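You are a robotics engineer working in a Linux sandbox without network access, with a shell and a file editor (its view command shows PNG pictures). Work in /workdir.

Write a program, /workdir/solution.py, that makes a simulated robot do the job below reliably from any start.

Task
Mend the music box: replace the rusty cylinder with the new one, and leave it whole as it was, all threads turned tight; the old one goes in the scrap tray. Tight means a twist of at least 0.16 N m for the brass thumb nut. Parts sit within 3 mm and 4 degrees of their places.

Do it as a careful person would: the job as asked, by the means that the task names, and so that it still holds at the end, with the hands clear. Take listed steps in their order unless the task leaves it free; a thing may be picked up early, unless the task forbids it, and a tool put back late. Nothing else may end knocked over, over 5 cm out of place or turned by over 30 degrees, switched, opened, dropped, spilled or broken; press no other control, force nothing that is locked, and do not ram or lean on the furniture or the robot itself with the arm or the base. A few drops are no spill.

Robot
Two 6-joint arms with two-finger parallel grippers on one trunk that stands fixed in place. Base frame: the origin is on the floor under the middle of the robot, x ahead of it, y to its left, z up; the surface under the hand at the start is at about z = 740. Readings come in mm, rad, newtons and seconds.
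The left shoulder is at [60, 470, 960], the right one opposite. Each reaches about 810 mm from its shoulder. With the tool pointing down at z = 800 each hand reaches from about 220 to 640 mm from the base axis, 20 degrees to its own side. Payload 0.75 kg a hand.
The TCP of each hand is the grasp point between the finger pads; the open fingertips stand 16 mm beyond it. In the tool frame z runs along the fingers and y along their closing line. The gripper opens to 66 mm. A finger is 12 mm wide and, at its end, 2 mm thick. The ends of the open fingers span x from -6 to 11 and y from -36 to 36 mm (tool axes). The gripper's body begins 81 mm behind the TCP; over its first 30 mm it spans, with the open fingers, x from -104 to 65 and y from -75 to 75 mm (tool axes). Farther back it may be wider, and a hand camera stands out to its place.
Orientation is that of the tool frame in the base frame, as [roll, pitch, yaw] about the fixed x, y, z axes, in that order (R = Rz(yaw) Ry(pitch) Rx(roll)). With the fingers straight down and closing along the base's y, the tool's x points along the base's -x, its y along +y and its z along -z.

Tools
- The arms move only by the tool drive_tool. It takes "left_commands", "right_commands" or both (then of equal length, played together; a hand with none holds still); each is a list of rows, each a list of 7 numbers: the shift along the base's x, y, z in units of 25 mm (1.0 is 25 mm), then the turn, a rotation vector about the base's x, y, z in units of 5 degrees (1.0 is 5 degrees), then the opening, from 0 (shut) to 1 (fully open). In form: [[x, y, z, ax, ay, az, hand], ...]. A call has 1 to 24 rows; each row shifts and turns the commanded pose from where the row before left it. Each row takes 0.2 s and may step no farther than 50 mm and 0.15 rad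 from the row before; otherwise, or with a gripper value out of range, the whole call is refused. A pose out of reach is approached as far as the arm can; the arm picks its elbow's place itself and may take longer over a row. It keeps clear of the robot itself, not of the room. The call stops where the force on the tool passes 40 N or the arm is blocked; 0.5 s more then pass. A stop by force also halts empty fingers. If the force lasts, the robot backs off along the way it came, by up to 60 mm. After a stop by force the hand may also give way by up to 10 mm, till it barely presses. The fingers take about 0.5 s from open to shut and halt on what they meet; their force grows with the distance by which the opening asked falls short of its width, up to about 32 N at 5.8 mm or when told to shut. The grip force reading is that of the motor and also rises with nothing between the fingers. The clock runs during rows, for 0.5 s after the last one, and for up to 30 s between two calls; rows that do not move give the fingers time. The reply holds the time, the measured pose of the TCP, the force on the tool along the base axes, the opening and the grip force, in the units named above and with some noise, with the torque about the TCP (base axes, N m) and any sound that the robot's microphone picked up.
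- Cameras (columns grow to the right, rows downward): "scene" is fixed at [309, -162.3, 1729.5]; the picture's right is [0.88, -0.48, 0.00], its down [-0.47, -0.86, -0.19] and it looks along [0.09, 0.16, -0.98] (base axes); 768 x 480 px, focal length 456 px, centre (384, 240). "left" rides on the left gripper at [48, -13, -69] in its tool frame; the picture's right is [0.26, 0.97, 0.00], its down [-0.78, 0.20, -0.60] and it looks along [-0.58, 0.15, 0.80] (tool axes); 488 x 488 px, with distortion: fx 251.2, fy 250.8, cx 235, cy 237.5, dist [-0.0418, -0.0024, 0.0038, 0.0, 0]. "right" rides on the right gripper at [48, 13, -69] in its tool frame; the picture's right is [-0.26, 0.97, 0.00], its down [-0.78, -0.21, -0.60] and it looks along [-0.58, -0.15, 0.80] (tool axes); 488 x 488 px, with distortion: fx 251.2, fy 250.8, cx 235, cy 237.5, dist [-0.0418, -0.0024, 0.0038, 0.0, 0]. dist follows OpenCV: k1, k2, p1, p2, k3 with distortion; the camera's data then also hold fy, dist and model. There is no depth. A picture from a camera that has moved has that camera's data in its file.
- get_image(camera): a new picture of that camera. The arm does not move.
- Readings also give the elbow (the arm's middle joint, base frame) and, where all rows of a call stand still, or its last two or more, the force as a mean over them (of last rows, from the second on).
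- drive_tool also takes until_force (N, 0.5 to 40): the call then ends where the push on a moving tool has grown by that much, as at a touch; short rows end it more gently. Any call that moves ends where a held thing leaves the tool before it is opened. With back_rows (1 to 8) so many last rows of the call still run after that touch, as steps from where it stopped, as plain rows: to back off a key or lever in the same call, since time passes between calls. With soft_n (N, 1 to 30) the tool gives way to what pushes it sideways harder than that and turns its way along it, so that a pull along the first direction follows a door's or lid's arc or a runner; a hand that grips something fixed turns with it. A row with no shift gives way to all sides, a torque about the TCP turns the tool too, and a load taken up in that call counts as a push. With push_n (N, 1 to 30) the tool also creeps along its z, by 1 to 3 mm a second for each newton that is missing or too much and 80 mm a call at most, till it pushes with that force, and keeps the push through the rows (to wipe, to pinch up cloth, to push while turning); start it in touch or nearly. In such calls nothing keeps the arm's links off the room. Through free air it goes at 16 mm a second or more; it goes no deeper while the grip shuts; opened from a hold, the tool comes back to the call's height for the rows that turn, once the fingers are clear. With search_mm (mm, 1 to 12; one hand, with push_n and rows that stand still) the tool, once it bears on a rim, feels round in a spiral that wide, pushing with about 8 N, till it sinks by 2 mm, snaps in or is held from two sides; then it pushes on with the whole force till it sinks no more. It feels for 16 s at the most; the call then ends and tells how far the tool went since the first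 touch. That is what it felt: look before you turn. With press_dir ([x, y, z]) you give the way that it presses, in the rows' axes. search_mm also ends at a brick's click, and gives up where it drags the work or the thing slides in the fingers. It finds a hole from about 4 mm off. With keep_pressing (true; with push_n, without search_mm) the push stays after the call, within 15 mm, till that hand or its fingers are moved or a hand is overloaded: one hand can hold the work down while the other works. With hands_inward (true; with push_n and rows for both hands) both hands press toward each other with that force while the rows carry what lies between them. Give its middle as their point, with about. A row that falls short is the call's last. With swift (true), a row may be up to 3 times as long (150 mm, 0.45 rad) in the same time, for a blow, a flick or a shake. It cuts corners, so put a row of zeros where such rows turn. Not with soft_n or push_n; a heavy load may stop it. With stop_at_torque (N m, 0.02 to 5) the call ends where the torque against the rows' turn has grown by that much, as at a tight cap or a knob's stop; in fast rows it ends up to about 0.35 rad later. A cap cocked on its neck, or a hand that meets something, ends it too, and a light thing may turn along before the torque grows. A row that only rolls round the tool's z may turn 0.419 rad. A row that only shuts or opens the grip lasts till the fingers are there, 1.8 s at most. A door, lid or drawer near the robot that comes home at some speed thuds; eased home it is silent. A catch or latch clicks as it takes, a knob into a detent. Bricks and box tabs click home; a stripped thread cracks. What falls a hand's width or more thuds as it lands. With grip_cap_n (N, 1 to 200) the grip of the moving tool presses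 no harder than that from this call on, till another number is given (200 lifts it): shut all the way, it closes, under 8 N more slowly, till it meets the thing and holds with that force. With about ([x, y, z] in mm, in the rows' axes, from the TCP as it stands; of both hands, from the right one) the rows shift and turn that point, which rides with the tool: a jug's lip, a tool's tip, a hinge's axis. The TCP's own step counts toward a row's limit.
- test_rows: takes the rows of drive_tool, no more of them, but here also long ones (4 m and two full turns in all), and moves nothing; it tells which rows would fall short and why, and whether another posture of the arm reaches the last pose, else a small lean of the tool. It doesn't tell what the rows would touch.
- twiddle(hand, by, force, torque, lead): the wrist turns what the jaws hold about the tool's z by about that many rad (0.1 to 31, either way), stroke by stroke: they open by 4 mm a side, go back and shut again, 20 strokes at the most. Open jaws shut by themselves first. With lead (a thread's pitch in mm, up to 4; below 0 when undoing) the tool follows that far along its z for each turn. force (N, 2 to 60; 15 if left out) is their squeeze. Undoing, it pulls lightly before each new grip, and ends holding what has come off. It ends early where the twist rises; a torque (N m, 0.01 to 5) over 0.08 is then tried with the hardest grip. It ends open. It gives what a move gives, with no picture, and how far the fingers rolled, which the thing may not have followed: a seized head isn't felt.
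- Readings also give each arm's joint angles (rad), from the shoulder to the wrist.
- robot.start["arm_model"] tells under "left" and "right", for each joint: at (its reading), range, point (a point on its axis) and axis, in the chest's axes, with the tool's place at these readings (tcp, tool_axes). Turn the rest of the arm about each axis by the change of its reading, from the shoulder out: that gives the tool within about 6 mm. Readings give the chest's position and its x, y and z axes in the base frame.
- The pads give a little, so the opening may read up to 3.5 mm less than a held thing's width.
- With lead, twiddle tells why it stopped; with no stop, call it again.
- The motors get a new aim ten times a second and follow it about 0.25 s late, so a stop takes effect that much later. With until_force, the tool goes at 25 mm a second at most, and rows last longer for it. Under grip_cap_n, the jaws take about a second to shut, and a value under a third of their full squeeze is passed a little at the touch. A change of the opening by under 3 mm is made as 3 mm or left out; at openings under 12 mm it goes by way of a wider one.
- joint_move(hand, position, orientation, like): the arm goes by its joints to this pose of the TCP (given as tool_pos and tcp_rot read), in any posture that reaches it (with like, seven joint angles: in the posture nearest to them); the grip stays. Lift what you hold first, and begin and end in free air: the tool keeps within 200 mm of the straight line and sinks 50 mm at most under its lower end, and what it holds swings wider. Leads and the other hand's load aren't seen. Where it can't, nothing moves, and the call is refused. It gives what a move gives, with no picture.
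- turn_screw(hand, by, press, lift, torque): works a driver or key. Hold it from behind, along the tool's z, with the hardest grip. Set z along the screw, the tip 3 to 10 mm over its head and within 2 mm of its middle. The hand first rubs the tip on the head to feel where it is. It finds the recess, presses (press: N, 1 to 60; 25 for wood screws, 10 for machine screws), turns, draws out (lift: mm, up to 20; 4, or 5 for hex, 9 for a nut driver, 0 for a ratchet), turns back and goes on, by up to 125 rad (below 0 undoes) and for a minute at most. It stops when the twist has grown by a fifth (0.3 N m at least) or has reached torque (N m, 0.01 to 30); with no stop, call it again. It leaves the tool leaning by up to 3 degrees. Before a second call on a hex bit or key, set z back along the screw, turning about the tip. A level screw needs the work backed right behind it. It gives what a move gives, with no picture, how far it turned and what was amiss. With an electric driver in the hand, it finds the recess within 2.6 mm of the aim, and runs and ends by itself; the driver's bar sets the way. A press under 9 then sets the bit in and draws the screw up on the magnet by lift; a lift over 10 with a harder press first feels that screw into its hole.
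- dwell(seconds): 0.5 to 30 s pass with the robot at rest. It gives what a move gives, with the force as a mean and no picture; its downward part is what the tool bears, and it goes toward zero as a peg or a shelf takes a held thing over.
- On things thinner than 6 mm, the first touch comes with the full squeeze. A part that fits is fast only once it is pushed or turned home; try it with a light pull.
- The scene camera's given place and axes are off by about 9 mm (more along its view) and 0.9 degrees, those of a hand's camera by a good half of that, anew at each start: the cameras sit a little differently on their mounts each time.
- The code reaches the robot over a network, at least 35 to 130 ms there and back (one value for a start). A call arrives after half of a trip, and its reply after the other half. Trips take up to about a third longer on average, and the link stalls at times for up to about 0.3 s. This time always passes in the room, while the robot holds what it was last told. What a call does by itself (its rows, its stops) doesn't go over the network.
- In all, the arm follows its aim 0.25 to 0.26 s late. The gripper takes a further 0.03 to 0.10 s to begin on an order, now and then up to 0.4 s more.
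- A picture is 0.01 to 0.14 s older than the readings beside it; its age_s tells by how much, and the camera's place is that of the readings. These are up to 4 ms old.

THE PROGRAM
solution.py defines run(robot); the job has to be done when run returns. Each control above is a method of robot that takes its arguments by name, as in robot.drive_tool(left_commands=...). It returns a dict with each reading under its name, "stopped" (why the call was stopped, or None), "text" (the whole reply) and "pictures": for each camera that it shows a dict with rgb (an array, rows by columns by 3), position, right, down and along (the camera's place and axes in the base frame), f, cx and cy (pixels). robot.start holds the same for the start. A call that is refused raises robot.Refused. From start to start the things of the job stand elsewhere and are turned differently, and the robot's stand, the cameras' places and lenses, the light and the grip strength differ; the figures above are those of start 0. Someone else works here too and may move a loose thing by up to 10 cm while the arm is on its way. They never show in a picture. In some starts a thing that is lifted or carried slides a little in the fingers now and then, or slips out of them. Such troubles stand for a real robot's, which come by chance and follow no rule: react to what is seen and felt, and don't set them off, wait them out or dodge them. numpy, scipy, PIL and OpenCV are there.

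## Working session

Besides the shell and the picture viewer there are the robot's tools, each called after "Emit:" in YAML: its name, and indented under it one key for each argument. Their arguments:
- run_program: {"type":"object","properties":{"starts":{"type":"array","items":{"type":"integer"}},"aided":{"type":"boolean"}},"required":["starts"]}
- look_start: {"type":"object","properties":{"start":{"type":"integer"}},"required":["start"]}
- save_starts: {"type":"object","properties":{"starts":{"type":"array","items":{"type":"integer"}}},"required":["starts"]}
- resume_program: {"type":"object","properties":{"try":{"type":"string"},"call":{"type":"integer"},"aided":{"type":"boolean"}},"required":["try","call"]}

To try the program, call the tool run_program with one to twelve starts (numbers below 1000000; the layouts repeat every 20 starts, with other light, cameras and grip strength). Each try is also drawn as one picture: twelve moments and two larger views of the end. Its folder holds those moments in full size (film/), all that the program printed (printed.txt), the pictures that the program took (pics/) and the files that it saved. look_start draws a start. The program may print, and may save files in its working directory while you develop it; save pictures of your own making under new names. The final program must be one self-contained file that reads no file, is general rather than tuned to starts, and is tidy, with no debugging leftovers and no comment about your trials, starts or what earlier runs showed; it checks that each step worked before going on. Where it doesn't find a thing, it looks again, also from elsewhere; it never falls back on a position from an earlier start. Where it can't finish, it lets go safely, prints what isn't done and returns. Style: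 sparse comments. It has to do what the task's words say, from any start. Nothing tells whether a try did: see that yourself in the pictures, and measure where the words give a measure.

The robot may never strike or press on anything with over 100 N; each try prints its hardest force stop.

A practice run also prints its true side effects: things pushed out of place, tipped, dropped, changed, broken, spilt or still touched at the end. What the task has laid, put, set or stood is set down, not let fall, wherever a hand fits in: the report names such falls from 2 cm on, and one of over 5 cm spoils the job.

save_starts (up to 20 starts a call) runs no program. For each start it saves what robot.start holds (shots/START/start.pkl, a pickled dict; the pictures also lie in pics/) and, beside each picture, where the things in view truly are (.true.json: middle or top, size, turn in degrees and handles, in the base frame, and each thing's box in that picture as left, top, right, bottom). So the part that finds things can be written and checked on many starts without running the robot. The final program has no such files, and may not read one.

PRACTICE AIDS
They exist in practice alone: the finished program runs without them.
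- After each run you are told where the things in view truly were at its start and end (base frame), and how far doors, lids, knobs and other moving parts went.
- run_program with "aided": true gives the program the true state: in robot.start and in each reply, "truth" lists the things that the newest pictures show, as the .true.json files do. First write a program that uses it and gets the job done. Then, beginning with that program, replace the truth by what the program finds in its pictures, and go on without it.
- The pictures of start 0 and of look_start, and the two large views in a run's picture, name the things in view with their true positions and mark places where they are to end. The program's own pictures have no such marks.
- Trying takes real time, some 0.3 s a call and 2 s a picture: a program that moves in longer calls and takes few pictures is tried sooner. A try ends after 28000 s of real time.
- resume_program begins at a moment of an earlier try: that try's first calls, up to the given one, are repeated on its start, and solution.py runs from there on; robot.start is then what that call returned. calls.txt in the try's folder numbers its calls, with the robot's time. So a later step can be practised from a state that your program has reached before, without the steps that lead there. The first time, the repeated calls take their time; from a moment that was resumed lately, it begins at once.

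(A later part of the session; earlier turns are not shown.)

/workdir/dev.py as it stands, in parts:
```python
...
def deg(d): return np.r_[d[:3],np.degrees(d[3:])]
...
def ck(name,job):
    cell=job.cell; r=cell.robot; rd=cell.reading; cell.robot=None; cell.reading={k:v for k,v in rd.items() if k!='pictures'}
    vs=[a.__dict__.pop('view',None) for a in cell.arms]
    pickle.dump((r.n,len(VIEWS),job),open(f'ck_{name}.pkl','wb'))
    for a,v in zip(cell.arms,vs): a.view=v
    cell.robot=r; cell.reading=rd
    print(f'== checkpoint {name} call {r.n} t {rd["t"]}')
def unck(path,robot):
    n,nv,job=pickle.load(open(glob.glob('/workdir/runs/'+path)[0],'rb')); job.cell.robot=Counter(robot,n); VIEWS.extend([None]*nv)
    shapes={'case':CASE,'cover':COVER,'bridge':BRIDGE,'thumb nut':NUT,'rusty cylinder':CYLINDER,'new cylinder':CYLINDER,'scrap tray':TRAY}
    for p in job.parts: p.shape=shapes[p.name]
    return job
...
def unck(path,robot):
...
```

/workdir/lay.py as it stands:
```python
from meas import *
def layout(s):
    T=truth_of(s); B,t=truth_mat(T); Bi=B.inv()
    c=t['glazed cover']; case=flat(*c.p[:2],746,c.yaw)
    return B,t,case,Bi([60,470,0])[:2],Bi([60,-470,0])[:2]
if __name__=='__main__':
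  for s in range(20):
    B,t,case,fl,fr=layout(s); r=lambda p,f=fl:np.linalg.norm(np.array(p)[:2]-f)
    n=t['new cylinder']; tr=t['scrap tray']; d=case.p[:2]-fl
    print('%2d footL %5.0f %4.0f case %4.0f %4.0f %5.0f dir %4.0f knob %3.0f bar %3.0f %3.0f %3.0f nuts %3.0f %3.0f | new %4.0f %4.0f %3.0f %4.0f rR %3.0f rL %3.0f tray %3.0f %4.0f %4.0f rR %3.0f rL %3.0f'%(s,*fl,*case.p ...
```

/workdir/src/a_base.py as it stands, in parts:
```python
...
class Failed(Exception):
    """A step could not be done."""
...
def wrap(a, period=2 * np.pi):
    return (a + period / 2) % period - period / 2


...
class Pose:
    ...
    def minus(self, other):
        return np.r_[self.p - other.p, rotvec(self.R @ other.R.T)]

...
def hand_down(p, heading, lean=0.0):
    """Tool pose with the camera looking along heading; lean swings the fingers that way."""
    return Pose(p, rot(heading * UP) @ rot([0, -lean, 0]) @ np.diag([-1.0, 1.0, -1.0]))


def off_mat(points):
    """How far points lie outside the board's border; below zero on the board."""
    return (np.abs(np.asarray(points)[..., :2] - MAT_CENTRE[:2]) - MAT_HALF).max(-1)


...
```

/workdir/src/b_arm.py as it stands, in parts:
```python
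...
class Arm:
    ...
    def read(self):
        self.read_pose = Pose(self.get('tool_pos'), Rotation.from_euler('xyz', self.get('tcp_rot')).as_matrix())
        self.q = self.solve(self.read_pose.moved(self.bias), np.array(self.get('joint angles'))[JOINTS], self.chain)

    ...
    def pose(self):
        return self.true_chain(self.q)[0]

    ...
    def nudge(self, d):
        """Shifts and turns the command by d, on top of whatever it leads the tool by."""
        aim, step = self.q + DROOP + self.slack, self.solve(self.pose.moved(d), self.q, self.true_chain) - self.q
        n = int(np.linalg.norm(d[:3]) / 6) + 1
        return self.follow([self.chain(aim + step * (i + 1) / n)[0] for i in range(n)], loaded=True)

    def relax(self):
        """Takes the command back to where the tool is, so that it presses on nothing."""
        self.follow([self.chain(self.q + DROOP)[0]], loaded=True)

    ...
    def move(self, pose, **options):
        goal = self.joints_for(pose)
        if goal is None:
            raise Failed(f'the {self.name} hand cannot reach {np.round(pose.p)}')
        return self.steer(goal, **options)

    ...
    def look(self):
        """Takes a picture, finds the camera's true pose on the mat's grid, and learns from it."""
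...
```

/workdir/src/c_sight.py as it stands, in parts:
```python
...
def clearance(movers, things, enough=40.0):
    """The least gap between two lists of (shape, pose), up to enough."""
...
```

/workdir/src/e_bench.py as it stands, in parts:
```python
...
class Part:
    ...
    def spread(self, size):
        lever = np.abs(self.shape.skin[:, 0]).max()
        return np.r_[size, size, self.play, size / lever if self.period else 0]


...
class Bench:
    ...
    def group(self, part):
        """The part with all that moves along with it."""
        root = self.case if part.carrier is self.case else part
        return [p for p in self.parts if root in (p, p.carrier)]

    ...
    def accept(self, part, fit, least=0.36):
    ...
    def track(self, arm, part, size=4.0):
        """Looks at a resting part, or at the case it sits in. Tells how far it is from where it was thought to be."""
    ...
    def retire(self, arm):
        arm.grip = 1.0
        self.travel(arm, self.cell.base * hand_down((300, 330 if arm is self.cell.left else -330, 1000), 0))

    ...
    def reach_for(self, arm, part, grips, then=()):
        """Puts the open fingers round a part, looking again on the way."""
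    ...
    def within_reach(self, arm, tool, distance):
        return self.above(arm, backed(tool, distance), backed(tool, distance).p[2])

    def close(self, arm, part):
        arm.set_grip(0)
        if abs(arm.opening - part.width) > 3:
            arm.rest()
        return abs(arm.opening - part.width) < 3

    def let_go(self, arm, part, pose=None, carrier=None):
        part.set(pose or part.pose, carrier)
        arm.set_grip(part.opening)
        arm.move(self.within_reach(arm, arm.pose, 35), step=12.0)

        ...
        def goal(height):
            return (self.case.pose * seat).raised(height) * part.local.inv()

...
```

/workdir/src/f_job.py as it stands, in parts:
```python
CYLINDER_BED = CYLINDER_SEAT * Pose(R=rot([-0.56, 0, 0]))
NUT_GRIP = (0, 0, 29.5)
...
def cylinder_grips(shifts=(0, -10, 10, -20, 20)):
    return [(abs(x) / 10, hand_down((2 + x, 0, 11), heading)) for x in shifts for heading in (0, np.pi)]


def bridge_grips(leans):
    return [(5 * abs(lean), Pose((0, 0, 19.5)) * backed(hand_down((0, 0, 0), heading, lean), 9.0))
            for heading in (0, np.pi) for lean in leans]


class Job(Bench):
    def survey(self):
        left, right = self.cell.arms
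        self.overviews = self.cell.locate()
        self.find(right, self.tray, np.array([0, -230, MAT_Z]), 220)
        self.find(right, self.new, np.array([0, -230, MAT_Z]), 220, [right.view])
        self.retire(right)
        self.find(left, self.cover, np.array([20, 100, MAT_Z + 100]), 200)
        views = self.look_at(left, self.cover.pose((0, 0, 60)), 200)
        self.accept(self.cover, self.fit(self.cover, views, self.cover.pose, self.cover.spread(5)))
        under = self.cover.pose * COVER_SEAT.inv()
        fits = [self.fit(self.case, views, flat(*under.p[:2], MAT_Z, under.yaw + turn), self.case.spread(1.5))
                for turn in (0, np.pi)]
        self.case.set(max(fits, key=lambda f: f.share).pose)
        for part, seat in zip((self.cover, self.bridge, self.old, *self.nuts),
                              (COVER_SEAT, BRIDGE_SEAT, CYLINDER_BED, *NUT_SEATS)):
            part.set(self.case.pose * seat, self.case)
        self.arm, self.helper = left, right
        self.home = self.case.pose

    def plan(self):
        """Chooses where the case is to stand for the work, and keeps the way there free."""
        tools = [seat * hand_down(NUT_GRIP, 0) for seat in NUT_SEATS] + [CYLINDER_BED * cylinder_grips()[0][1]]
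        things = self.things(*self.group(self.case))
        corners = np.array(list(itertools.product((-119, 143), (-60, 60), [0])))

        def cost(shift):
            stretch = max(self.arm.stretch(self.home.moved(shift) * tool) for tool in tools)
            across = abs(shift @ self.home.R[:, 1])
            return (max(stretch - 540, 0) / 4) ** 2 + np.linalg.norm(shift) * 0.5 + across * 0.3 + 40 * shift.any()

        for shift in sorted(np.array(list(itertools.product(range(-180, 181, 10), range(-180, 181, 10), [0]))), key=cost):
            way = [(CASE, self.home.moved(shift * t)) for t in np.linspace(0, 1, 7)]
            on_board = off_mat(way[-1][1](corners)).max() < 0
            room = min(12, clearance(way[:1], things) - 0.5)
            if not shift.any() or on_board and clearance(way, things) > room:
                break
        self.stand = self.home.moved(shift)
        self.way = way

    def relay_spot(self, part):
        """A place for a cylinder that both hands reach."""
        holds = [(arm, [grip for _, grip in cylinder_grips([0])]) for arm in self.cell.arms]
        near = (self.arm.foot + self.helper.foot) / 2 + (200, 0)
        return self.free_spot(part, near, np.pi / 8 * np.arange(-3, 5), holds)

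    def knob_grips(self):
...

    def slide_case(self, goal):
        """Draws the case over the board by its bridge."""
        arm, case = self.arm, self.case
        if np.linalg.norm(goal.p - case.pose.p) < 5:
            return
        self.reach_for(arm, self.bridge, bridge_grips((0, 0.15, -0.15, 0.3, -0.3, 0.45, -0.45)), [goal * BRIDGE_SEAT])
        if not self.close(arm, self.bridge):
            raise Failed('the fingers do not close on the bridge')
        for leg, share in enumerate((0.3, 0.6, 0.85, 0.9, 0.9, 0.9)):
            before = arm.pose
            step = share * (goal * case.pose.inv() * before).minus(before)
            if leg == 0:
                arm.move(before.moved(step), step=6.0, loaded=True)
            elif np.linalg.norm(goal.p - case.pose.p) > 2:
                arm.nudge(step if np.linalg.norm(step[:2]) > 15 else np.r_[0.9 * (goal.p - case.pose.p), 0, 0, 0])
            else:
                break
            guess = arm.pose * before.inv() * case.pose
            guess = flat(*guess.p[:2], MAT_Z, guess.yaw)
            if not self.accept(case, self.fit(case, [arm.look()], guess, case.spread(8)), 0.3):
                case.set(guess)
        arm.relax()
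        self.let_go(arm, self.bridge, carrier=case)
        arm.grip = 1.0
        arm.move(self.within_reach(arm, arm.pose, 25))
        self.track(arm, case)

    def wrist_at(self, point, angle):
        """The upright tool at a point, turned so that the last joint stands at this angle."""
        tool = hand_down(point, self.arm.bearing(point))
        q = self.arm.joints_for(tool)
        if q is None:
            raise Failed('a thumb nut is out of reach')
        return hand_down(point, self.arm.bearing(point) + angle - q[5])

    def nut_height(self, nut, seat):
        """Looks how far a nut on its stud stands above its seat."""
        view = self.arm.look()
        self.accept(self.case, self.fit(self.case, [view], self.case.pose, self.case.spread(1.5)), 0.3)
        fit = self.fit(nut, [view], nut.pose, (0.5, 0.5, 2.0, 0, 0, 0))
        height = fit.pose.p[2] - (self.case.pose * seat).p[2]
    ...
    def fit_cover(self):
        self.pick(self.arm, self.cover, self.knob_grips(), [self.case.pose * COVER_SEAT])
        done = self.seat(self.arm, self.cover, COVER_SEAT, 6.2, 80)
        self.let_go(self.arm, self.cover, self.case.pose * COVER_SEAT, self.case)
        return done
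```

```bash
cd /workdir && grep -v '^  c\|^   fit\|^  look' runs/024_start118/printed.txt | grep -v '> creep\|> travel' | cut -c1-200
```

```text
 > pick l thumb nut 
 > reach_for l thumb nut  
 < creep left 0.4
 > lift l 
 > seat l thumb nut [-82.  12.  77.]   
 < creep left -0.4
height 5.720037776691925
 < creep left 0.2
height 4.782497887646514
height 3.84209240680525
height 3.210494438034516
height 2.336635179209452
height 1.5028645174828625
height 0.7296915132702679
height 0.5610073903399098
twists [0.   0.1  0.09 0.14 0.11 0.16 0.24 0.22] idle 0.02333333333333333 grip 28.1
 > let_go l thumb nut
== checkpoint on0 call 636 t 789.2
 > pick l thumb nut 
 > reach_for l thumb nut  
 < creep left 0.3
 > lift l 
 > seat l thumb nut [82. 12. 77.]   
 < creep left -0.6
height 5.488318607369251
 < creep left 0.8
height 4.451676317378656
 < creep left -0.0
height 3.1542977585517065
 < creep left 0.2
height 2.7852762548935743
 < creep left -0.2
height 1.8924971606945746
height 0.9727264431724052
height 0.10515443522172063
height 0.1692644527201992
twists [0.   0.11 0.15 0.23 0.25] idle 0.021666666666666667 grip 27.2
 > let_go l thumb nut
== checkpoint on1 call 764 t 951.5
 > reach_for l bridge  
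 < creep left -0.0
 > let_go l bridge
 > find l case  
Traceback (most recent call last):
  File "solution.py", line 7, in run
    j.slide_case(j.home); ck('back',j)
    ~~~~~~~~~~~~^^^^^^^^
  File "/workdir/src/f_job.py", line 103, in slide_case
    self.track(arm, case)
    ~~~~~~~~~~^^^^^^^^^^^
  File "/workdir/src/e_bench.py", line 125, in track
    self.find(arm, part, before.p, 130)
    ~~~~~~~~~^^^^^^^^^^^^^^^^^^^^^^^^^^
  File "/workdir/dev.py", line 65, in g
    r=f(self,*a,**k)
  File "/workdir/src/e_bench.py", line 111, in find
    raise Failed(f'the {part.name} is not to be found')
dev.Failed: the case is not to be found
```

```bash
cd /workdir && awk '/checkpoint on1/{f=1} f' runs/024_start118/printed.txt | head -60 | cut -c1-150
```

```text
== checkpoint on1 call 764 t 951.5
 > reach_for l bridge  
 > travel l [-37.  257.3 906.5]
  c765 t957 l n24 p  -55.5  236.5  900.6 tilt 0.2 q5 -0.37 op 66.1 F  -0.5  -0.4  -2.0 Tz  0.02 
  c766 t960 l n13 p  -36.9  257.5  907.0 tilt 0.2 q5 -1.78 op 66.1 F   1.3  -1.1  -3.0 Tz -0.02 
  look v103 grid 3692 0.99 [ 0.42 -0.12  0.   -0.02  0.01  0.01]
   fit v103 case     s4.0 share 0.54 n 385 d  -0.5  -0.5   0.0 |   0.0   0.0  -0.2
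  c768 t962 l n5 p  -38.6  255.7  872.2 tilt 0.1 q5 -1.78 op 30.1 F   0.3  -0.6   0.9 Tz -0.02 
  look v104 grid 3305 0.99 [ 0.16 -0.17 -0.26 -0.03  0.05 -0.02]
   fit v104 case     s2.0 share 0.55 n 277 d   0.2   0.3   0.0 |   0.0   0.0   0.1
  c770 t964 l n6 p  -37.8  258.0  859.8 tilt 0.2 q5 -1.77 op 30.1 F  -0.4  -0.1   1.6 Tz  0.02 
 > creep l [-37.3 257.1 846.5]    
  c771 t965 l n1 p  -37.5  257.6  857.7 tilt 0.2 q5 -1.77 op 30.1 F  -0.5  -1.5   1.5 Tz  0.02 
  c772 t966 l n1 p  -37.4  257.5  854.7 tilt 0.2 q5 -1.77 op 30.1 F  -0.2  -0.9   1.3 Tz  0.02 
  c773 t967 l n1 p  -37.6  257.9  852.8 tilt 0.3 q5 -1.77 op 30.1 F   0.5  -0.8   0.1 Tz -0.01 
  c774 t968 l n1 p  -37.3  257.8  849.6 tilt 0.2 q5 -1.77 op 30.1 F   0.7  -0.8   0.7 Tz  0.00 
  c775 t968 l n1 p  -38.0  257.7  847.8 tilt 0.4 q5 -1.77 op 30.1 F   0.0   1.0   0.5 Tz -0.02 
  c776 t969 l n1 p  -37.9  257.3  846.5 tilt 0.3 q5 -1.77 op 30.1 F  -0.1   0.3   1.1 Tz -0.02 
 < creep left -0.0
  c777 t970 l n1 p  -36.7  256.6  846.5 tilt 0.2 q5 -1.78 op 11.5 F  -1.3   0.0   1.5 Tz  0.05 
  c778 t972 l n9 p  -12.4  235.2  851.7 tilt 1.4 q5 -1.75 op 13.0 F -12.3  12.5  14.4 Tz -0.07 
  look v105 grid 2611 0.99 [-0.28  0.26  0.07 -0.02  0.03  0.  ]
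   fit v105 case     s8.0 share 0.15 n 243 d   7.6  -6.8   0.0 |   0.0   0.0  -0.2
  c780 t976 l n11 p   35.9  193.1  845.4 tilt 1.1 q5 -1.73 op 13.3 F   0.5   9.1  -1.1 Tz -0.13 
  look v106 grid 2429 0.98 [ 0.29 -0.33  0.01  0.1  -0.04  0.08]
   fit v106 case     s8.0 share 0.17 n 231 d   5.5  -8.3   0.0 |   0.0   0.0   3.8
  c782 t978 l n8 p   17.1  121.0  845.9 tilt 0.3 q5 -1.69 op 0.0 F   3.2  -1.7   1.0 Tz -0.01 stopped in row 8 (left hand): the held thing left the to
  look v107 grid 2885 0.99 [-0.4   0.03 -0.13 -0.01 -0.05  0.  ]
   fit v107 case     s8.0 share 0.13 n 204 d  -4.3  -5.1   0.0 |   0.0   0.0   1.5
  c784 t980 l n5 p   35.8  141.1  848.8 tilt 0.2 q5 -1.70 op 0.0 F  -5.7   3.8   0.3 Tz  0.01 
  look v108 grid 2403 1.00 [-0.43 -0.16 -0.36 -0.03 -0.21 -0.01]
   fit v108 case     s8.0 share 0.18 n 232 d  -3.4  -9.1   0.0 |   0.0   0.0  -2.1
  c786 t981 l n1 p   39.1  141.8  848.5 tilt 0.2 q5 -1.71 op 0.0 F  -4.2   3.0  -0.6 Tz  0.00 
  look v109 grid 2342 0.99 [-0.96 -0.02 -0.31  0.02 -0.17  0.04]
   fit v109 case     s8.0 share 0.23 n 231 d   3.5   2.8   0.0 |   0.0   0.0  -1.8
  c788 t982 l n1 p   40.1  141.6  848.2 tilt 0.4 q5 -1.71 op 0.0 F   2.3  -1.9   0.0 Tz  0.02 
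 > let_go l bridge
  c789 t983 l n1 p   42.2  139.8  853.1 tilt 1.2 q5 -1.72 op 29.2 F   3.8  -2.4   1.5 Tz -0.03 
  c790 t985 l n5 p   39.0  142.3  878.3 tilt 0.5 q5 -1.71 op 30.1 F   1.1  -0.2  -1.9 Tz -0.04 
  c791 t986 l n1 p   40.0  141.3  903.0 tilt 0.6 q5 -1.71 op 66.1 F   0.3  -0.2  -1.9 Tz  0.02 
  look v110 grid 3113 1.00 [ 0.45 -0.52 -0.02  0.03  0.06  0.03]
   fit v110 case     s4.0 share 0.22 n 379 d  -2.0  -2.3   0.0 |   0.0   0.0   0.2
   fit v110 case     s14.0 share 0.25 n 381 d   3.1   5.4   0.0 |   0.0   0.0  -2.0
   fit v110 case     s5.0 share 0.22 n 363 d  -1.8   2.4   0.0 |   0.0   0.0   0.6
   fit v110 case     s5.0 share 0.21 n 399 d  -2.3   0.9   0.0 |   0.0   0.0  -1.0
   fit v110 case     s5.0 share 0.20 n 448 d  -0.5  -4.2   0.0 |   0.0   0.0  -1.4
   fit v110 case     s5.0 share 0.25 n 409 d  -4.8   1.7   0.0 |   0.0   0.0   1.2
   fit v110 case     s5.0 share 0.21 n 296 d   1.9  -6.6   0.0 |   0.0   0.0  -1.0
   fit v110 case     s5.0 share 0.22 n 317 d   1.2  -1.7   0.0 |   0.0   0.0   0.9
   fit v110 case     s5.0 share 0.18 n 276 d  -2.2   1.5   0.0 |   0.0   0.0   2.0
   fit v110 case     s5.0 share 0.19 n 276 d   4.2  -4.6   0.0 |   0.0   0.0  -0.6
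 > find l case  
 > travel l [-10.8 195.6 946. ]
  c793 t990 l n15 p  -12.6  196.5  950.7 tilt 5.6 q5 -0.11 op 66.1 F   4.6  -3.1   0.8 Tz -0.01 
  look v111 grid 3024 0.98 [ 0.62  0.64 -0.18 -0.09  0.07 -0.02]
   fit v111 case     s5.0 share 0.17 n 458 d   0.8  -5.3   0.0 |   0.0   0.0  -3.3
   fit v111 case     s5.0 share 0.18 n 531 d  -0.3  -0.4   0.0 |   0.0   0.0  -1.8
   fit v111 case     s5.0 share 0.20 n 539 d   0.2  -3.0   0.0 |   0.0   0.0  -2.9
   fit v111 case     s5.0 share 0.14 n 549 d   4.0  -4.9   0.0 |   0.0   0.0   1.0
   fit v111 case     s5.0 share 0.19 n 494 d  -1.3   0.7   0.0 |   0.0   0.0  -0.4
```

View /workdir/runs/024_start118/film.png

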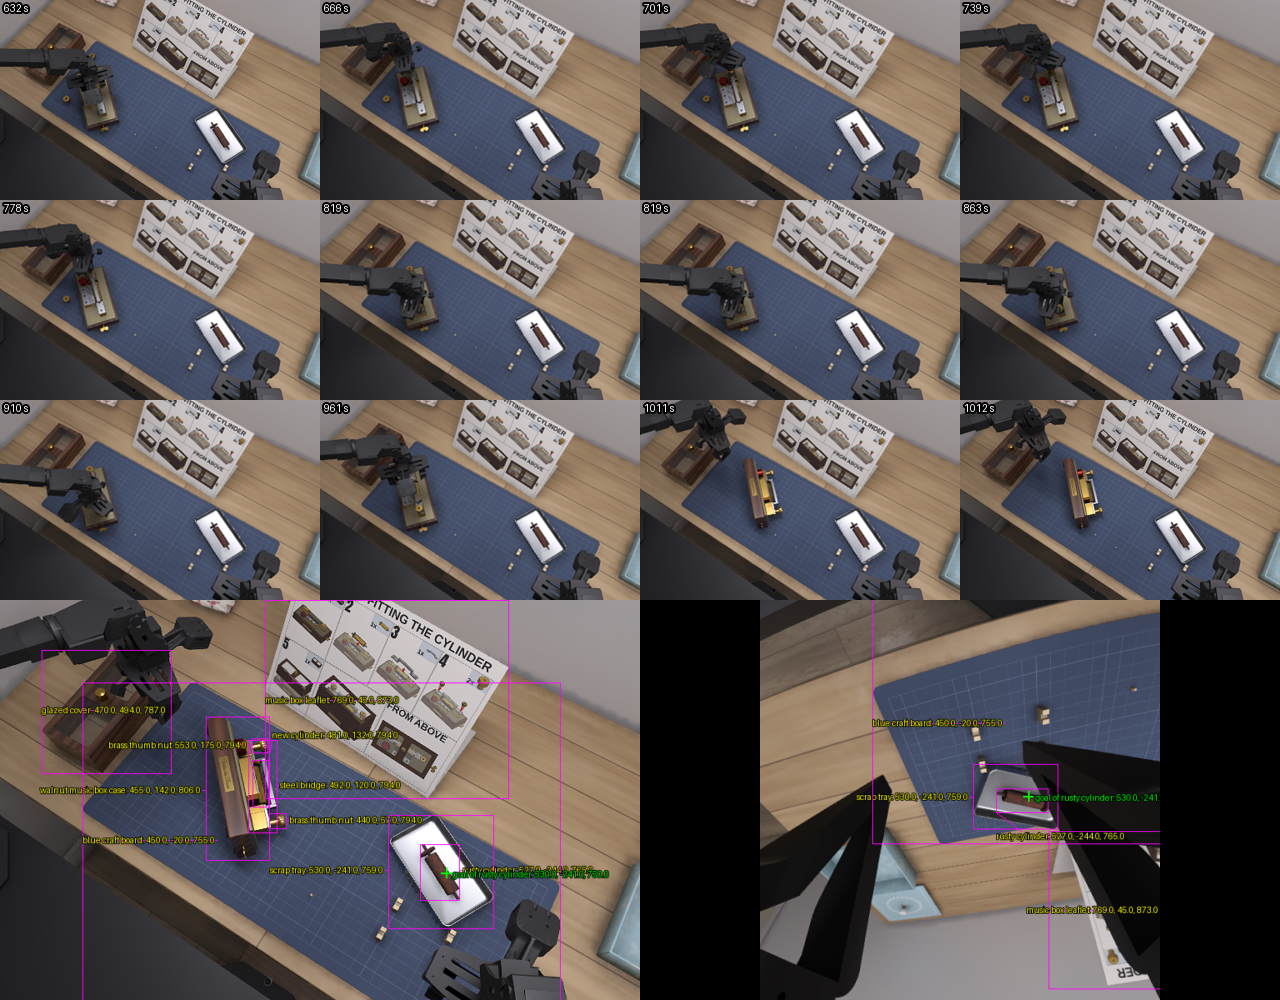

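```bash
cd /workdir; awk '/creep left/{f=1} f' runs/020_start118/printed.txt | head -0; grep -n -B1 -A26 'op 11\.[0-9]' runs/018_start118/printed.txt | head -40 | cut -c1-130; cat dry.py
```

```text
12- < settle None [ 0.42  0.24  1.56  0.1  -0.14  0.01]
13:  c60 t79 l n1 p   39.0  142.8  844.9 tilt 0.2 q5 -1.71 op 11.5 F   5.3  -4.8   0.5 Tz  0.00 
14:  c61 t82 l n9 p   18.5  166.2  845.2 tilt 1.6 q5 -1.73 op 11.5 F  10.9 -13.0  -3.7 Tz  0.07 
15-  look v10 grid 2943 0.98 [ 0.29 -0.76 -0.15  0.05  0.01  0.  ]
16-   fit v10 case     s8.0 share 0.46 n 215 d  -1.2   1.8   0.0 |   0.0   0.0   0.2
17-   drag [-49.11  87.02   0.     0.     0.    -0.11]
18:  c63 t84 l n10 p  -13.9  213.4  844.9 tilt 1.5 q5 -1.79 op 11.5 F   8.4 -12.1  -3.4 Tz -0.05 
19-  look v11 grid 2862 0.96 [-0.29 -0.1  -0.1   0.07  0.05  0.03]
20-   fit v11 case     s8.0 share 0.52 n 186 d   0.4   0.1   0.0 |   0.0   0.0   0.2
21-   drag [-16.54  39.36   0.     0.     0.     0.85]
22:  c65 t86 l n7 p  -30.6  248.1  844.8 tilt 1.3 q5 -1.81 op 11.5 F   7.5 -11.1  -4.3 Tz  0.15 
23-  look v12 grid 2794 0.97 [ 0.27 -0.09  0.21 -0.    0.03 -0.04]
24-   fit v12 case     s8.0 share 0.50 n 202 d   0.5  -0.3   0.0 |   0.0   0.0   1.0
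25-   drag [ 0.13  4.99  0.    0.    0.   -2.  ]
26:  c67 t88 l n1 p  -31.0  248.7  845.3 tilt 1.6 q5 -1.81 op 11.5 F   7.8 -12.3  -5.8 Tz  0.14 
27-  look v13 grid 2739 0.98 [ 0.11  0.07 -0.37 -0.03  0.04 -0.02]
28-   fit v13 case     s8.0 share 0.46 n 188 d  -0.2   0.1   0.0 |   0.0   0.0  -0.3
29-   drag [ 0.71  4.75  0.    0.    0.   -1.64]
30:  c69 t88 l n1 p  -32.8  250.2  844.9 tilt 1.6 q5 -1.83 op 11.5 F   7.8 -13.5  -5.4 Tz  0.14 
31-  look v14 grid 2794 0.98 [-0.    0.09 -0.06 -0.01  0.02  0.  ]
32-   fit v14 case     s8.0 share 0.51 n 182 d   0.2   0.3   0.0 |   0.0   0.0  -0.1
33-   drag [ 2.63  2.72  0.    0.    0.   -0.89]
34:  c71 t90 l n1 p  -32.9  250.5  845.0 tilt 1.7 q5 -1.83 op 11.5 F   5.4 -13.6  -6.3 Tz  0.21 
35-  look v15 grid 2735 0.98 [-0.02 -0.    0.04 -0.01 -0.01 -0.  ]
36-   fit v15 case     s8.0 share 0.50 n 186 d   0.1   0.2   0.0 |   0.0   0.0   0.1
37-   drag [ 2.71  2.55  0.    0.    0.   -0.88]
38:  c73 t90 l n1 p  -33.1  250.3  845.1 tilt 1.9 q5 -1.83 op 11.5 F   2.9  -1.6  -8.9 Tz  0.03 
39- > let_go l bridge
40-  c74 t92 l n1 p  -33.1  250.1  845.1 tilt 1.9 q5 -1.83 op 30.4 F   0.7  -0.8   0.0 Tz -0.04 
41-  c75 t93 l n5 p  -31.5  251.1  881.3 tilt 2.2 q5 -1.82 op 30.4 F  -0.4   0.1  -2.7 Tz  0.05 
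42-  c76 t94 l n2 p  -30.8  252.0  905.4 tilt 2.3 q5 -1.82 op 65.5 F  -1.0  -0.6  -2.2 Tz -0.02 
43-  look v16 grid 3724 0.99 [-0.09 -0.16 -0.14  0.01 -0.05  0.01]
44-   fit v16 case     s4.0 share 0.56 n 376 d  -0.1  -0.3   0.0 |   0.0   0.0  -0.1
45-== checkpoint slid call 77 t 94.0
46- > reach_for l thumb nut 
47- > travel l [ 21.4 312.2 912.5]
48-  c78 t97 l n8 p   22.1  312.2  914.3 tilt 0.3 q5 -2.65 op 65.5 F  -3.3   1.3  -0.7 Tz  0.03 
49-  look v17 grid 3737 0.99 [-0.28 -0.72  0.37  0.09 -0.06 -0.  ]
50-   fit v17 case     s4.0 share 0.51 n 520 d   0.1   0.3   0.0 |   0.0   0.0   0.0
51-  c80 t98 l n5 p   21.6  312.6  877.4 tilt 0.3 q5 -2.65 op 35.5 F   2.1  -0.5   1.4 Tz  0.00 
"""kinematic dry run of the planning on all layouts"""
import sys,io,contextlib,time
import dev
from lay import *
class R:
    def __init__(s,st): s.start=st; s.n=0
def fake_follow(self,path,loaded=False,**k):
    for P in path:
        self.q=self.solve(P,self.q+DROOP,self.chain)-DROOP; TR.append((self.name,self.pose.p))
    return None
def fake_steer(self,goal,**k):
    a=self.pose; self.q=goal.copy(); TR.append((self.name,a.p,self.pose.p)); return None
Arm.steer=fake_steer; Arm.relax=lambda s:None; Arm.settle=lambda s,p,*a,**k: s.move(p)
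def fake_roll(s,a,**k): s.q[5]+=a
Arm.roll=fake_roll
def fake_grip(s,w,**k): s.grip=w/66
Arm.set_grip=fake_grip; Arm.rest=lambda s,*a,**k:None
Arm.opening=property(lambda s:s.grip*66 if s.grip else 25.)
Arm.look=lambda s,*a:None
Bench.track=lambda s,*a,**k:0; Bench.inspect=lambda s,*a:None; Bench.feel=lambda s,*a:None
def fake_close(s,arm,part): arm.grip=0; return True
Bench.close=fake_close
def fake_creep(s,arm,goal,*a,**k): arm.move(goal); return 0
Bench.creep=fake_creep
Bench.fit=lambda s,*a,**k:None; Bench.bare=lambda s,*a:True
Job.nut_height=lambda s,*a:6.
def setup(s,jit=None):
    B,t,case,fl,fr=layout(s); st=pickle.load(open(f'/workdir/shots/{s}/start.pkl','rb'))
    j=Job(R(st)); j.cell.base=B.inv()
    j.arm,j.helper=j.cell.arms
    n=t['new cylinder']; tr=t['scrap tray']; tr=flat(*tr.p[:2],746,tr.yaw)
    if jit: case,n,tr=jit(j,case,n,tr)
    j.case.set(case); j.home=case; j.new.set(n); j.tray.set(tr)
    for part, seat in zip((j.cover, j.bridge, j.old, *j.nuts),(COVER_SEAT, BRIDGE_SEAT, CYLINDER_BED, *NUT_SEATS)): part.set(case * seat, j.case)
    return j
def draw(j,im,col,parts=None):
    px=lambda P:np.round(np.c_[(640-P[:,1])*.34,(250-P[:,0])*.34]).astype(np.int32)
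    for sh,po in parts:
        if sh is FITTINGS:
            for q in px(sh.skin): im[q[1],q[0]]=col
        else: cv2.polylines(im,[cv2.convexHull(px(po(sh.skin)))],True,col)
    return px
TR=[]
def one(s,jit=None):
    j=setup(s,jit); TR.clear(); im=np.zeros((170,370,3),np.uint8); msg='ok'; t0=time.time()
    px=draw(j,im,(110,110,110),j.things()); cv2.polylines(im,[px(np.array([[-180,-420],[180,-420],[180,440],[-180,440]]))],True,(60,60,255))
    def snap(col,*ps): draw(j,im,col,[(p.shape,p.pose) for p in ps])
    try:
        with contextlib.redirect_stdout(io.StringIO()):
            j.retire(j.helper); j.plan(); None
            j.take_cover_off(); snap((255,120,0),j.cover)
            j.slide_case(j.stand); snap((255,255,255),j.case)
            for nut,seat in zip(j.nuts,NUT_SEATS): j.unscrew(nut,seat); snap((255,255,0),nut)
            j.take_bridge_off(); snap((0,255,255),j.bridge)
            j.scrap_old(); snap((255,0,0),j.old)
            j.fetch_new(); snap((255,255,0),j.new)
            j.fit_new(); j.fit_bridge()
            if hasattr(j,'screw_on'):
                Job.run_down=lambda s,nut,seat:s.let_go(s.arm,nut,s.case.pose*seat,s.case)
                for nut,seat in zip(j.nuts,NUT_SEATS): j.screw_on(nut,seat)
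                j.slide_case(j.home); j.fit_cover(); j.retire(j.arm)
    except Failed as e: msg=str(e)
    cv2.putText(im,f'{s} {msg}',(2,10),0,.35,(255,255,0))
    print(s,msg,'shift',getattr(j,'stand',j.home).p[:2]-j.home.p[:2],'%.0fs'%(time.time()-t0),flush=True)
    return im
if __name__=='__main__':
    S=[int(a) for a in sys.argv[1:]] or range(20)
    sheet([one(s) for s in S],4)
```

```bash
cd /workdir && python3 - <<'EOF'
p='src/f_job.py'; s=open(p).read()
i=s.index('    def plan(self):'); k=s.index('    def relay_spot(')
s=s[:i]+'''    def plan(self):
        """Chooses where the case is to stand for the work, and how far it may swing along its length on the way."""
        self.home = self.stand = self.case.pose
        self.way, self.swing = [(CASE, self.home)], (0, 0)
        tools = [seat * hand_down(NUT_GRIP, 0) for seat in NUT_SEATS] + [CYLINDER_BED * cylinder_grips()[0][1]]
        things = self.things(*self.group(self.case), self.cover)
        corners = np.array(list(itertools.product((-119, 143), (-60, 60), [0])))
        room = min(8, clearance(self.way, things) - 0.5)

        def cost(shift):
            stretch = max(self.arm.stretch(self.home.moved(shift) * tool) for tool in tools)
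            across = abs(shift @ self.home.R[:, 1])
            return (max(stretch - 540, 0) / 4) ** 2 + np.linalg.norm(shift) * 0.4 + across * 0.5 + 40 * shift.any()

        for shift in sorted(np.array(list(itertools.product(range(-180, 181, 10), range(-180, 181, 10), [0]))), key=cost):
            if not shift.any():
                return
            if off_mat(self.home.moved(shift)(corners)).max() > 0:
                continue
            for swing in ((-32, 32), (0, 56), (-56, 0), (-18, 18), (0, 32), (-32, 0)):
                way = [(CASE, self.home.moved(shift * t) * Pose((x, 0, 0))) for t in np.linspace(1, 0, 5) for x in swing]
                if all(clearance([stop], things) > room for stop in way):
                    self.stand, self.way, self.swing = self.home.moved(shift), way, swing
                    return

'''+s[k:]
i=s.index('    def slide_case('); k=s.index('    def wrist_at(')
s=s[:i]+'''    def slide_case(self, goal):
        """Draws the case over the board by its bridge."""
        arm, case = self.arm, self.case
        for _ in range(3):
            if np.linalg.norm(goal.p - case.pose.p) < 5:
                return
            self.reach_for(arm, self.bridge, bridge_grips((0, 0.15, -0.15, 0.3, -0.3, 0.45, -0.45)), [goal * BRIDGE_SEAT])
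            if self.close(arm, self.bridge):
                self.tack(goal)
                arm.relax()
            self.let_go(arm, self.bridge, carrier=case)
            arm.grip = 1.0
            arm.move(self.within_reach(arm, arm.pose, 25))
            self.track(arm, case)
        if np.linalg.norm(goal.p - case.pose.p) > 20:
            raise Failed('the case does not slide')

    def tack(self, goal):
        """Pulled hard across its length the case would tip, so it goes in a zigzag with a light pull across."""
        arm, case = self.arm, self.case
        first, seen, moved, way = (goal.p - case.pose.p) @ case.pose.R, case.pose, np.zeros(3), 1.0
        for _ in range(160):
            before, axes = arm.pose, case.pose.R
            along, across, _ = (goal.p - case.pose.p) @ axes
            if np.hypot(along, across) < 2:
                return
            aside = first[0] * min(abs(across) / max(abs(first[1]), 1), 1) - along
            run = abs(across) / 2 + 2
            if abs(across) < 0.45 * abs(along) + 1.5:
                way, run = np.sign(along), abs(along)
            elif not self.swing[0] + 8 < aside < self.swing[1] - 8:
                way = np.sign(np.mean(self.swing) - aside)
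            slope, pull = np.clip(across / run, -0.8, 0.8), -arm.force @ axes
            step = [way * min(run + max(11 - way * pull[0], 0) / 2.5, 8),
                    0.8 * slope * max(way * moved[0], 0) + (15 * slope / np.hypot(1, slope) - pull[1]) / 3.5, -pull[2] / 5]
            turn = np.clip(0.3 * wrap(goal.yaw - case.pose.yaw), -0.015, 0.015) * (way * moved[0] > 3)
            stopped = arm.nudge(np.r_[axes @ step, 0, 0, turn * (abs(arm.get('torque')[2]) < 0.2)])
            moved = (arm.pose.p - before.p) @ axes * (1, 1, 0)
            case.set(case.pose.moved(axes @ moved))
            print('   tack', along, across, aside, pull, np.array(step), moved)
            if stopped or abs(arm.opening - self.bridge.width) > 1.3:
                return
            if np.linalg.norm(case.pose.p - seen.p) > min(25, 1.5 * np.linalg.norm(goal.p - case.pose.p)):
                if not self.accept(case, self.fit(case, [arm.look()], case.pose, case.spread(6)), 0.3):
                    return
                seen = case.pose

'''+s[k:]
s=s.replace('''        self.arm, self.helper = left, right
        self.home = self.case.pose
''','''        self.arm, self.helper = left, right
''')
s=s.replace("print('   tack', along, across, aside, pull, np.array(step), moved)","print('   tack %.1f %.1f %.1f' % (along, across, aside), pull, np.array(step), moved)")
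open(p,'w').write(s)
EOF
cat > solution.py <<'EOF'
import sys; sys.path.insert(0,'/workdir')
from dev import *
def run(robot):
    j=unck('024*/ck_on1.pkl',robot); a=j.arm
    j.swing=(-32,32)
    j.slide_case(j.home); ck('back',j); print(deg(j.case.pose.minus(j.home)))
    print(j.fit_cover()); ck('cover',j)
    j.retire(a); a.look()
EOF
```

```text
(no output)
```

Emit:
resume_program:
  try: "024_start118"
  call: 764
  aided: true

```text
start 118: the program crashed; ended at 1259 s after 319 calls; force stops 0; side effects: none; picture: runs/025_start118/film.png
truly, at the start (base frame, mm): walnut music box case middle [474.0, 114.0, 788.0], turned -132.0 degrees; new cylinder middle [372.0, -260.0, 767.0], turned -90.0 degrees; steel bridge middle [489.0, 113.0, 830.0], turned -132.0 degrees; glazed cover middle [481.0, 121.0, 832.0], turned -132.0 degrees; brass thumb nut middle [544.0, 175.0, 836.0], turned -132.0 degrees; brass thumb nut middle [435.0, 52.0, 836.0], turned -132.0 degrees; rusty cylinder middle [489.0, 114.0, 815.0], turned -132.0 degrees; scrap tray top [531.0, -241.0, 750.0], turned -118.0 degrees; blue craft board middle [451.0, -20.0, 755.0], turned -90.0 degrees; scrap tray middle [531.0, -241.0, 759.0], turned -118.0 degrees; music box leaflet middle [769.0, 45.0, 873.0], turned -95.0 degrees
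truly, at the end (base frame, mm): walnut music box case middle [464.0, 98.0, 788.0], turned -128.0 degrees; new cylinder middle [480.0, 100.0, 815.0], turned -128.0 degrees; steel bridge middle [480.0, 99.0, 830.0], turned -128.0 degrees; glazed cover middle [470.0, 494.0, 787.0], turned -178.0 degrees; brass thumb nut middle [530.0, 164.0, 836.0], turned 105.0 degrees; brass thumb nut middle [429.0, 35.0, 836.0], turned 97.0 degrees; rusty cylinder middle [529.0, -300.0, 765.0], turned -121.0 degrees; scrap tray top [536.0, -301.0, 750.0], turned -121.0 degrees; blue craft board middle [467.0, -75.0, 755.0], turned -93.0 degrees; music box leaflet middle [770.0, 45.0, 873.0], turned -95.0 degrees; scrap tray middle [536.0, -301.0, 759.0], turned -121.0 degrees
t 2.0 q5 -1.64 op 12.1 F   3.3  12.6  -2.6 Tz -0.46 
   tack 5.3 1.4 -24.5 [9.8  4.22 3.5 ] [ 5.75 -0.05 -0.7 ] [ 0.22  0.07 -0.  ]
  c1076 t1252 l n1 p   43.1  148.7  843.1 tilt 2.1 q5 -1.63 op 12.2 F   2.6  13.7  -2.5 Tz -0.42 
   tack 5.0 1.3 -24.2 [11.91  5.27  2.6 ] [ 5.05 -0.37 -0.52] [0.14 0.01 0.  ]
  c1077 t1253 l n1 p   43.3  148.6  843.1 tilt 2.2 q5 -1.62 op 12.2 F   9.2   9.5   4.1 Tz -0.42 
   tack 4.9 1.3 -24.1 [12.34  6.5   2.5 ] [ 4.9  -0.71 -0.5 ] [ 0.03  0.17 -0.  ]
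  c1078 t1254 l n1 p   39.6  143.7  842.9 tilt 2.3 q5 -1.60 op 12.2 F   0.6  13.7  -4.3 Tz -0.32 
   tack 4.9 1.2 -24.1 [13.16 -1.28 -4.1 ] [4.88 1.36 0.82] [ 6.02  0.17 -0.  ]
  c1079 t1255 l n2 p   24.2  125.0  842.6 tilt 2.5 q5 -1.59 op 11.5 F  -3.1  -3.7  -3.0 Tz  0.01 
 > let_go l bridge
  c1080 t1256 l n1 p   38.2  141.7  842.8 tilt 2.7 q5 -1.59 op 30.4 F  -1.3   2.4  -0.2 Tz  0.00 
  c1081 t1257 l n5 p   24.0  115.7  883.4 tilt 2.2 q5 -1.59 op 30.4 F  -2.6   1.8  -1.3 Tz  0.01 
  c1082 t1258 l n1 p   24.1  115.3  903.7 tilt 2.7 q5 -1.59 op 65.5 F  -6.1   4.9  -1.0 Tz  0.03 
  look v128 grid 3668 0.99 [-2.25 -1.08 -0.25  0.02 -0.01  1.47]
   fit v128 case     s4.0 share 0.41 n 269 d   1.4   2.9   0.0 |   0.0   0.0   3.0
   fit v128 case     s14.0 share 0.41 n 269 d   1.4   2.9   0.0 |   0.0   0.0   3.0
   fit v128 case     s5.0 share 0.57 n 357 d  -0.5  -1.2   0.0 |   0.0   0.0  -1.5
   fit v128 case     s5.0 share 0.27 n 423 d  -0.3   1.5   0.0 |   0.0   0.0   0.4
   fit v128 case     s5.0 share 0.43 n 261 d  -0.6  -1.1   0.0 |   0.0   0.0   0.8
   fit v128 case     s5.0 share 0.33 n 408 d  -2.3  -2.9   0.0 |   0.0   0.0  -1.6
   fit v128 case     s5.0 share 0.25 n 453 d  -1.1  -0.2   0.0 |   0.0   0.0  -1.7
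   fit v128 case     s5.0 share 0.23 n 427 d   0.0   3.0   0.0 |   0.0   0.0  -1.6
   fit v128 case     s5.0 share 0.26 n 431 d  -0.8  -1.1   0.0 |   0.0   0.0  -1.6
   fit v128 case     s5.0 share 0.55 n 358 d  -0.5   0.8   0.0 |   0.0   0.0   0.7
Traceback (most recent call last):
  File "solution.py", line 6, in run
    j.slide_case(j.home); ck('back',j); print(deg(j.case.pose.minus(j.home)))
    ~~~~~~~~~~~~^^^^^^^^
  File "/workdir/src/f_job.py", line 97, in slide_case
    raise Failed('the case does not slide')
dev.Failed: the case does not slide
```

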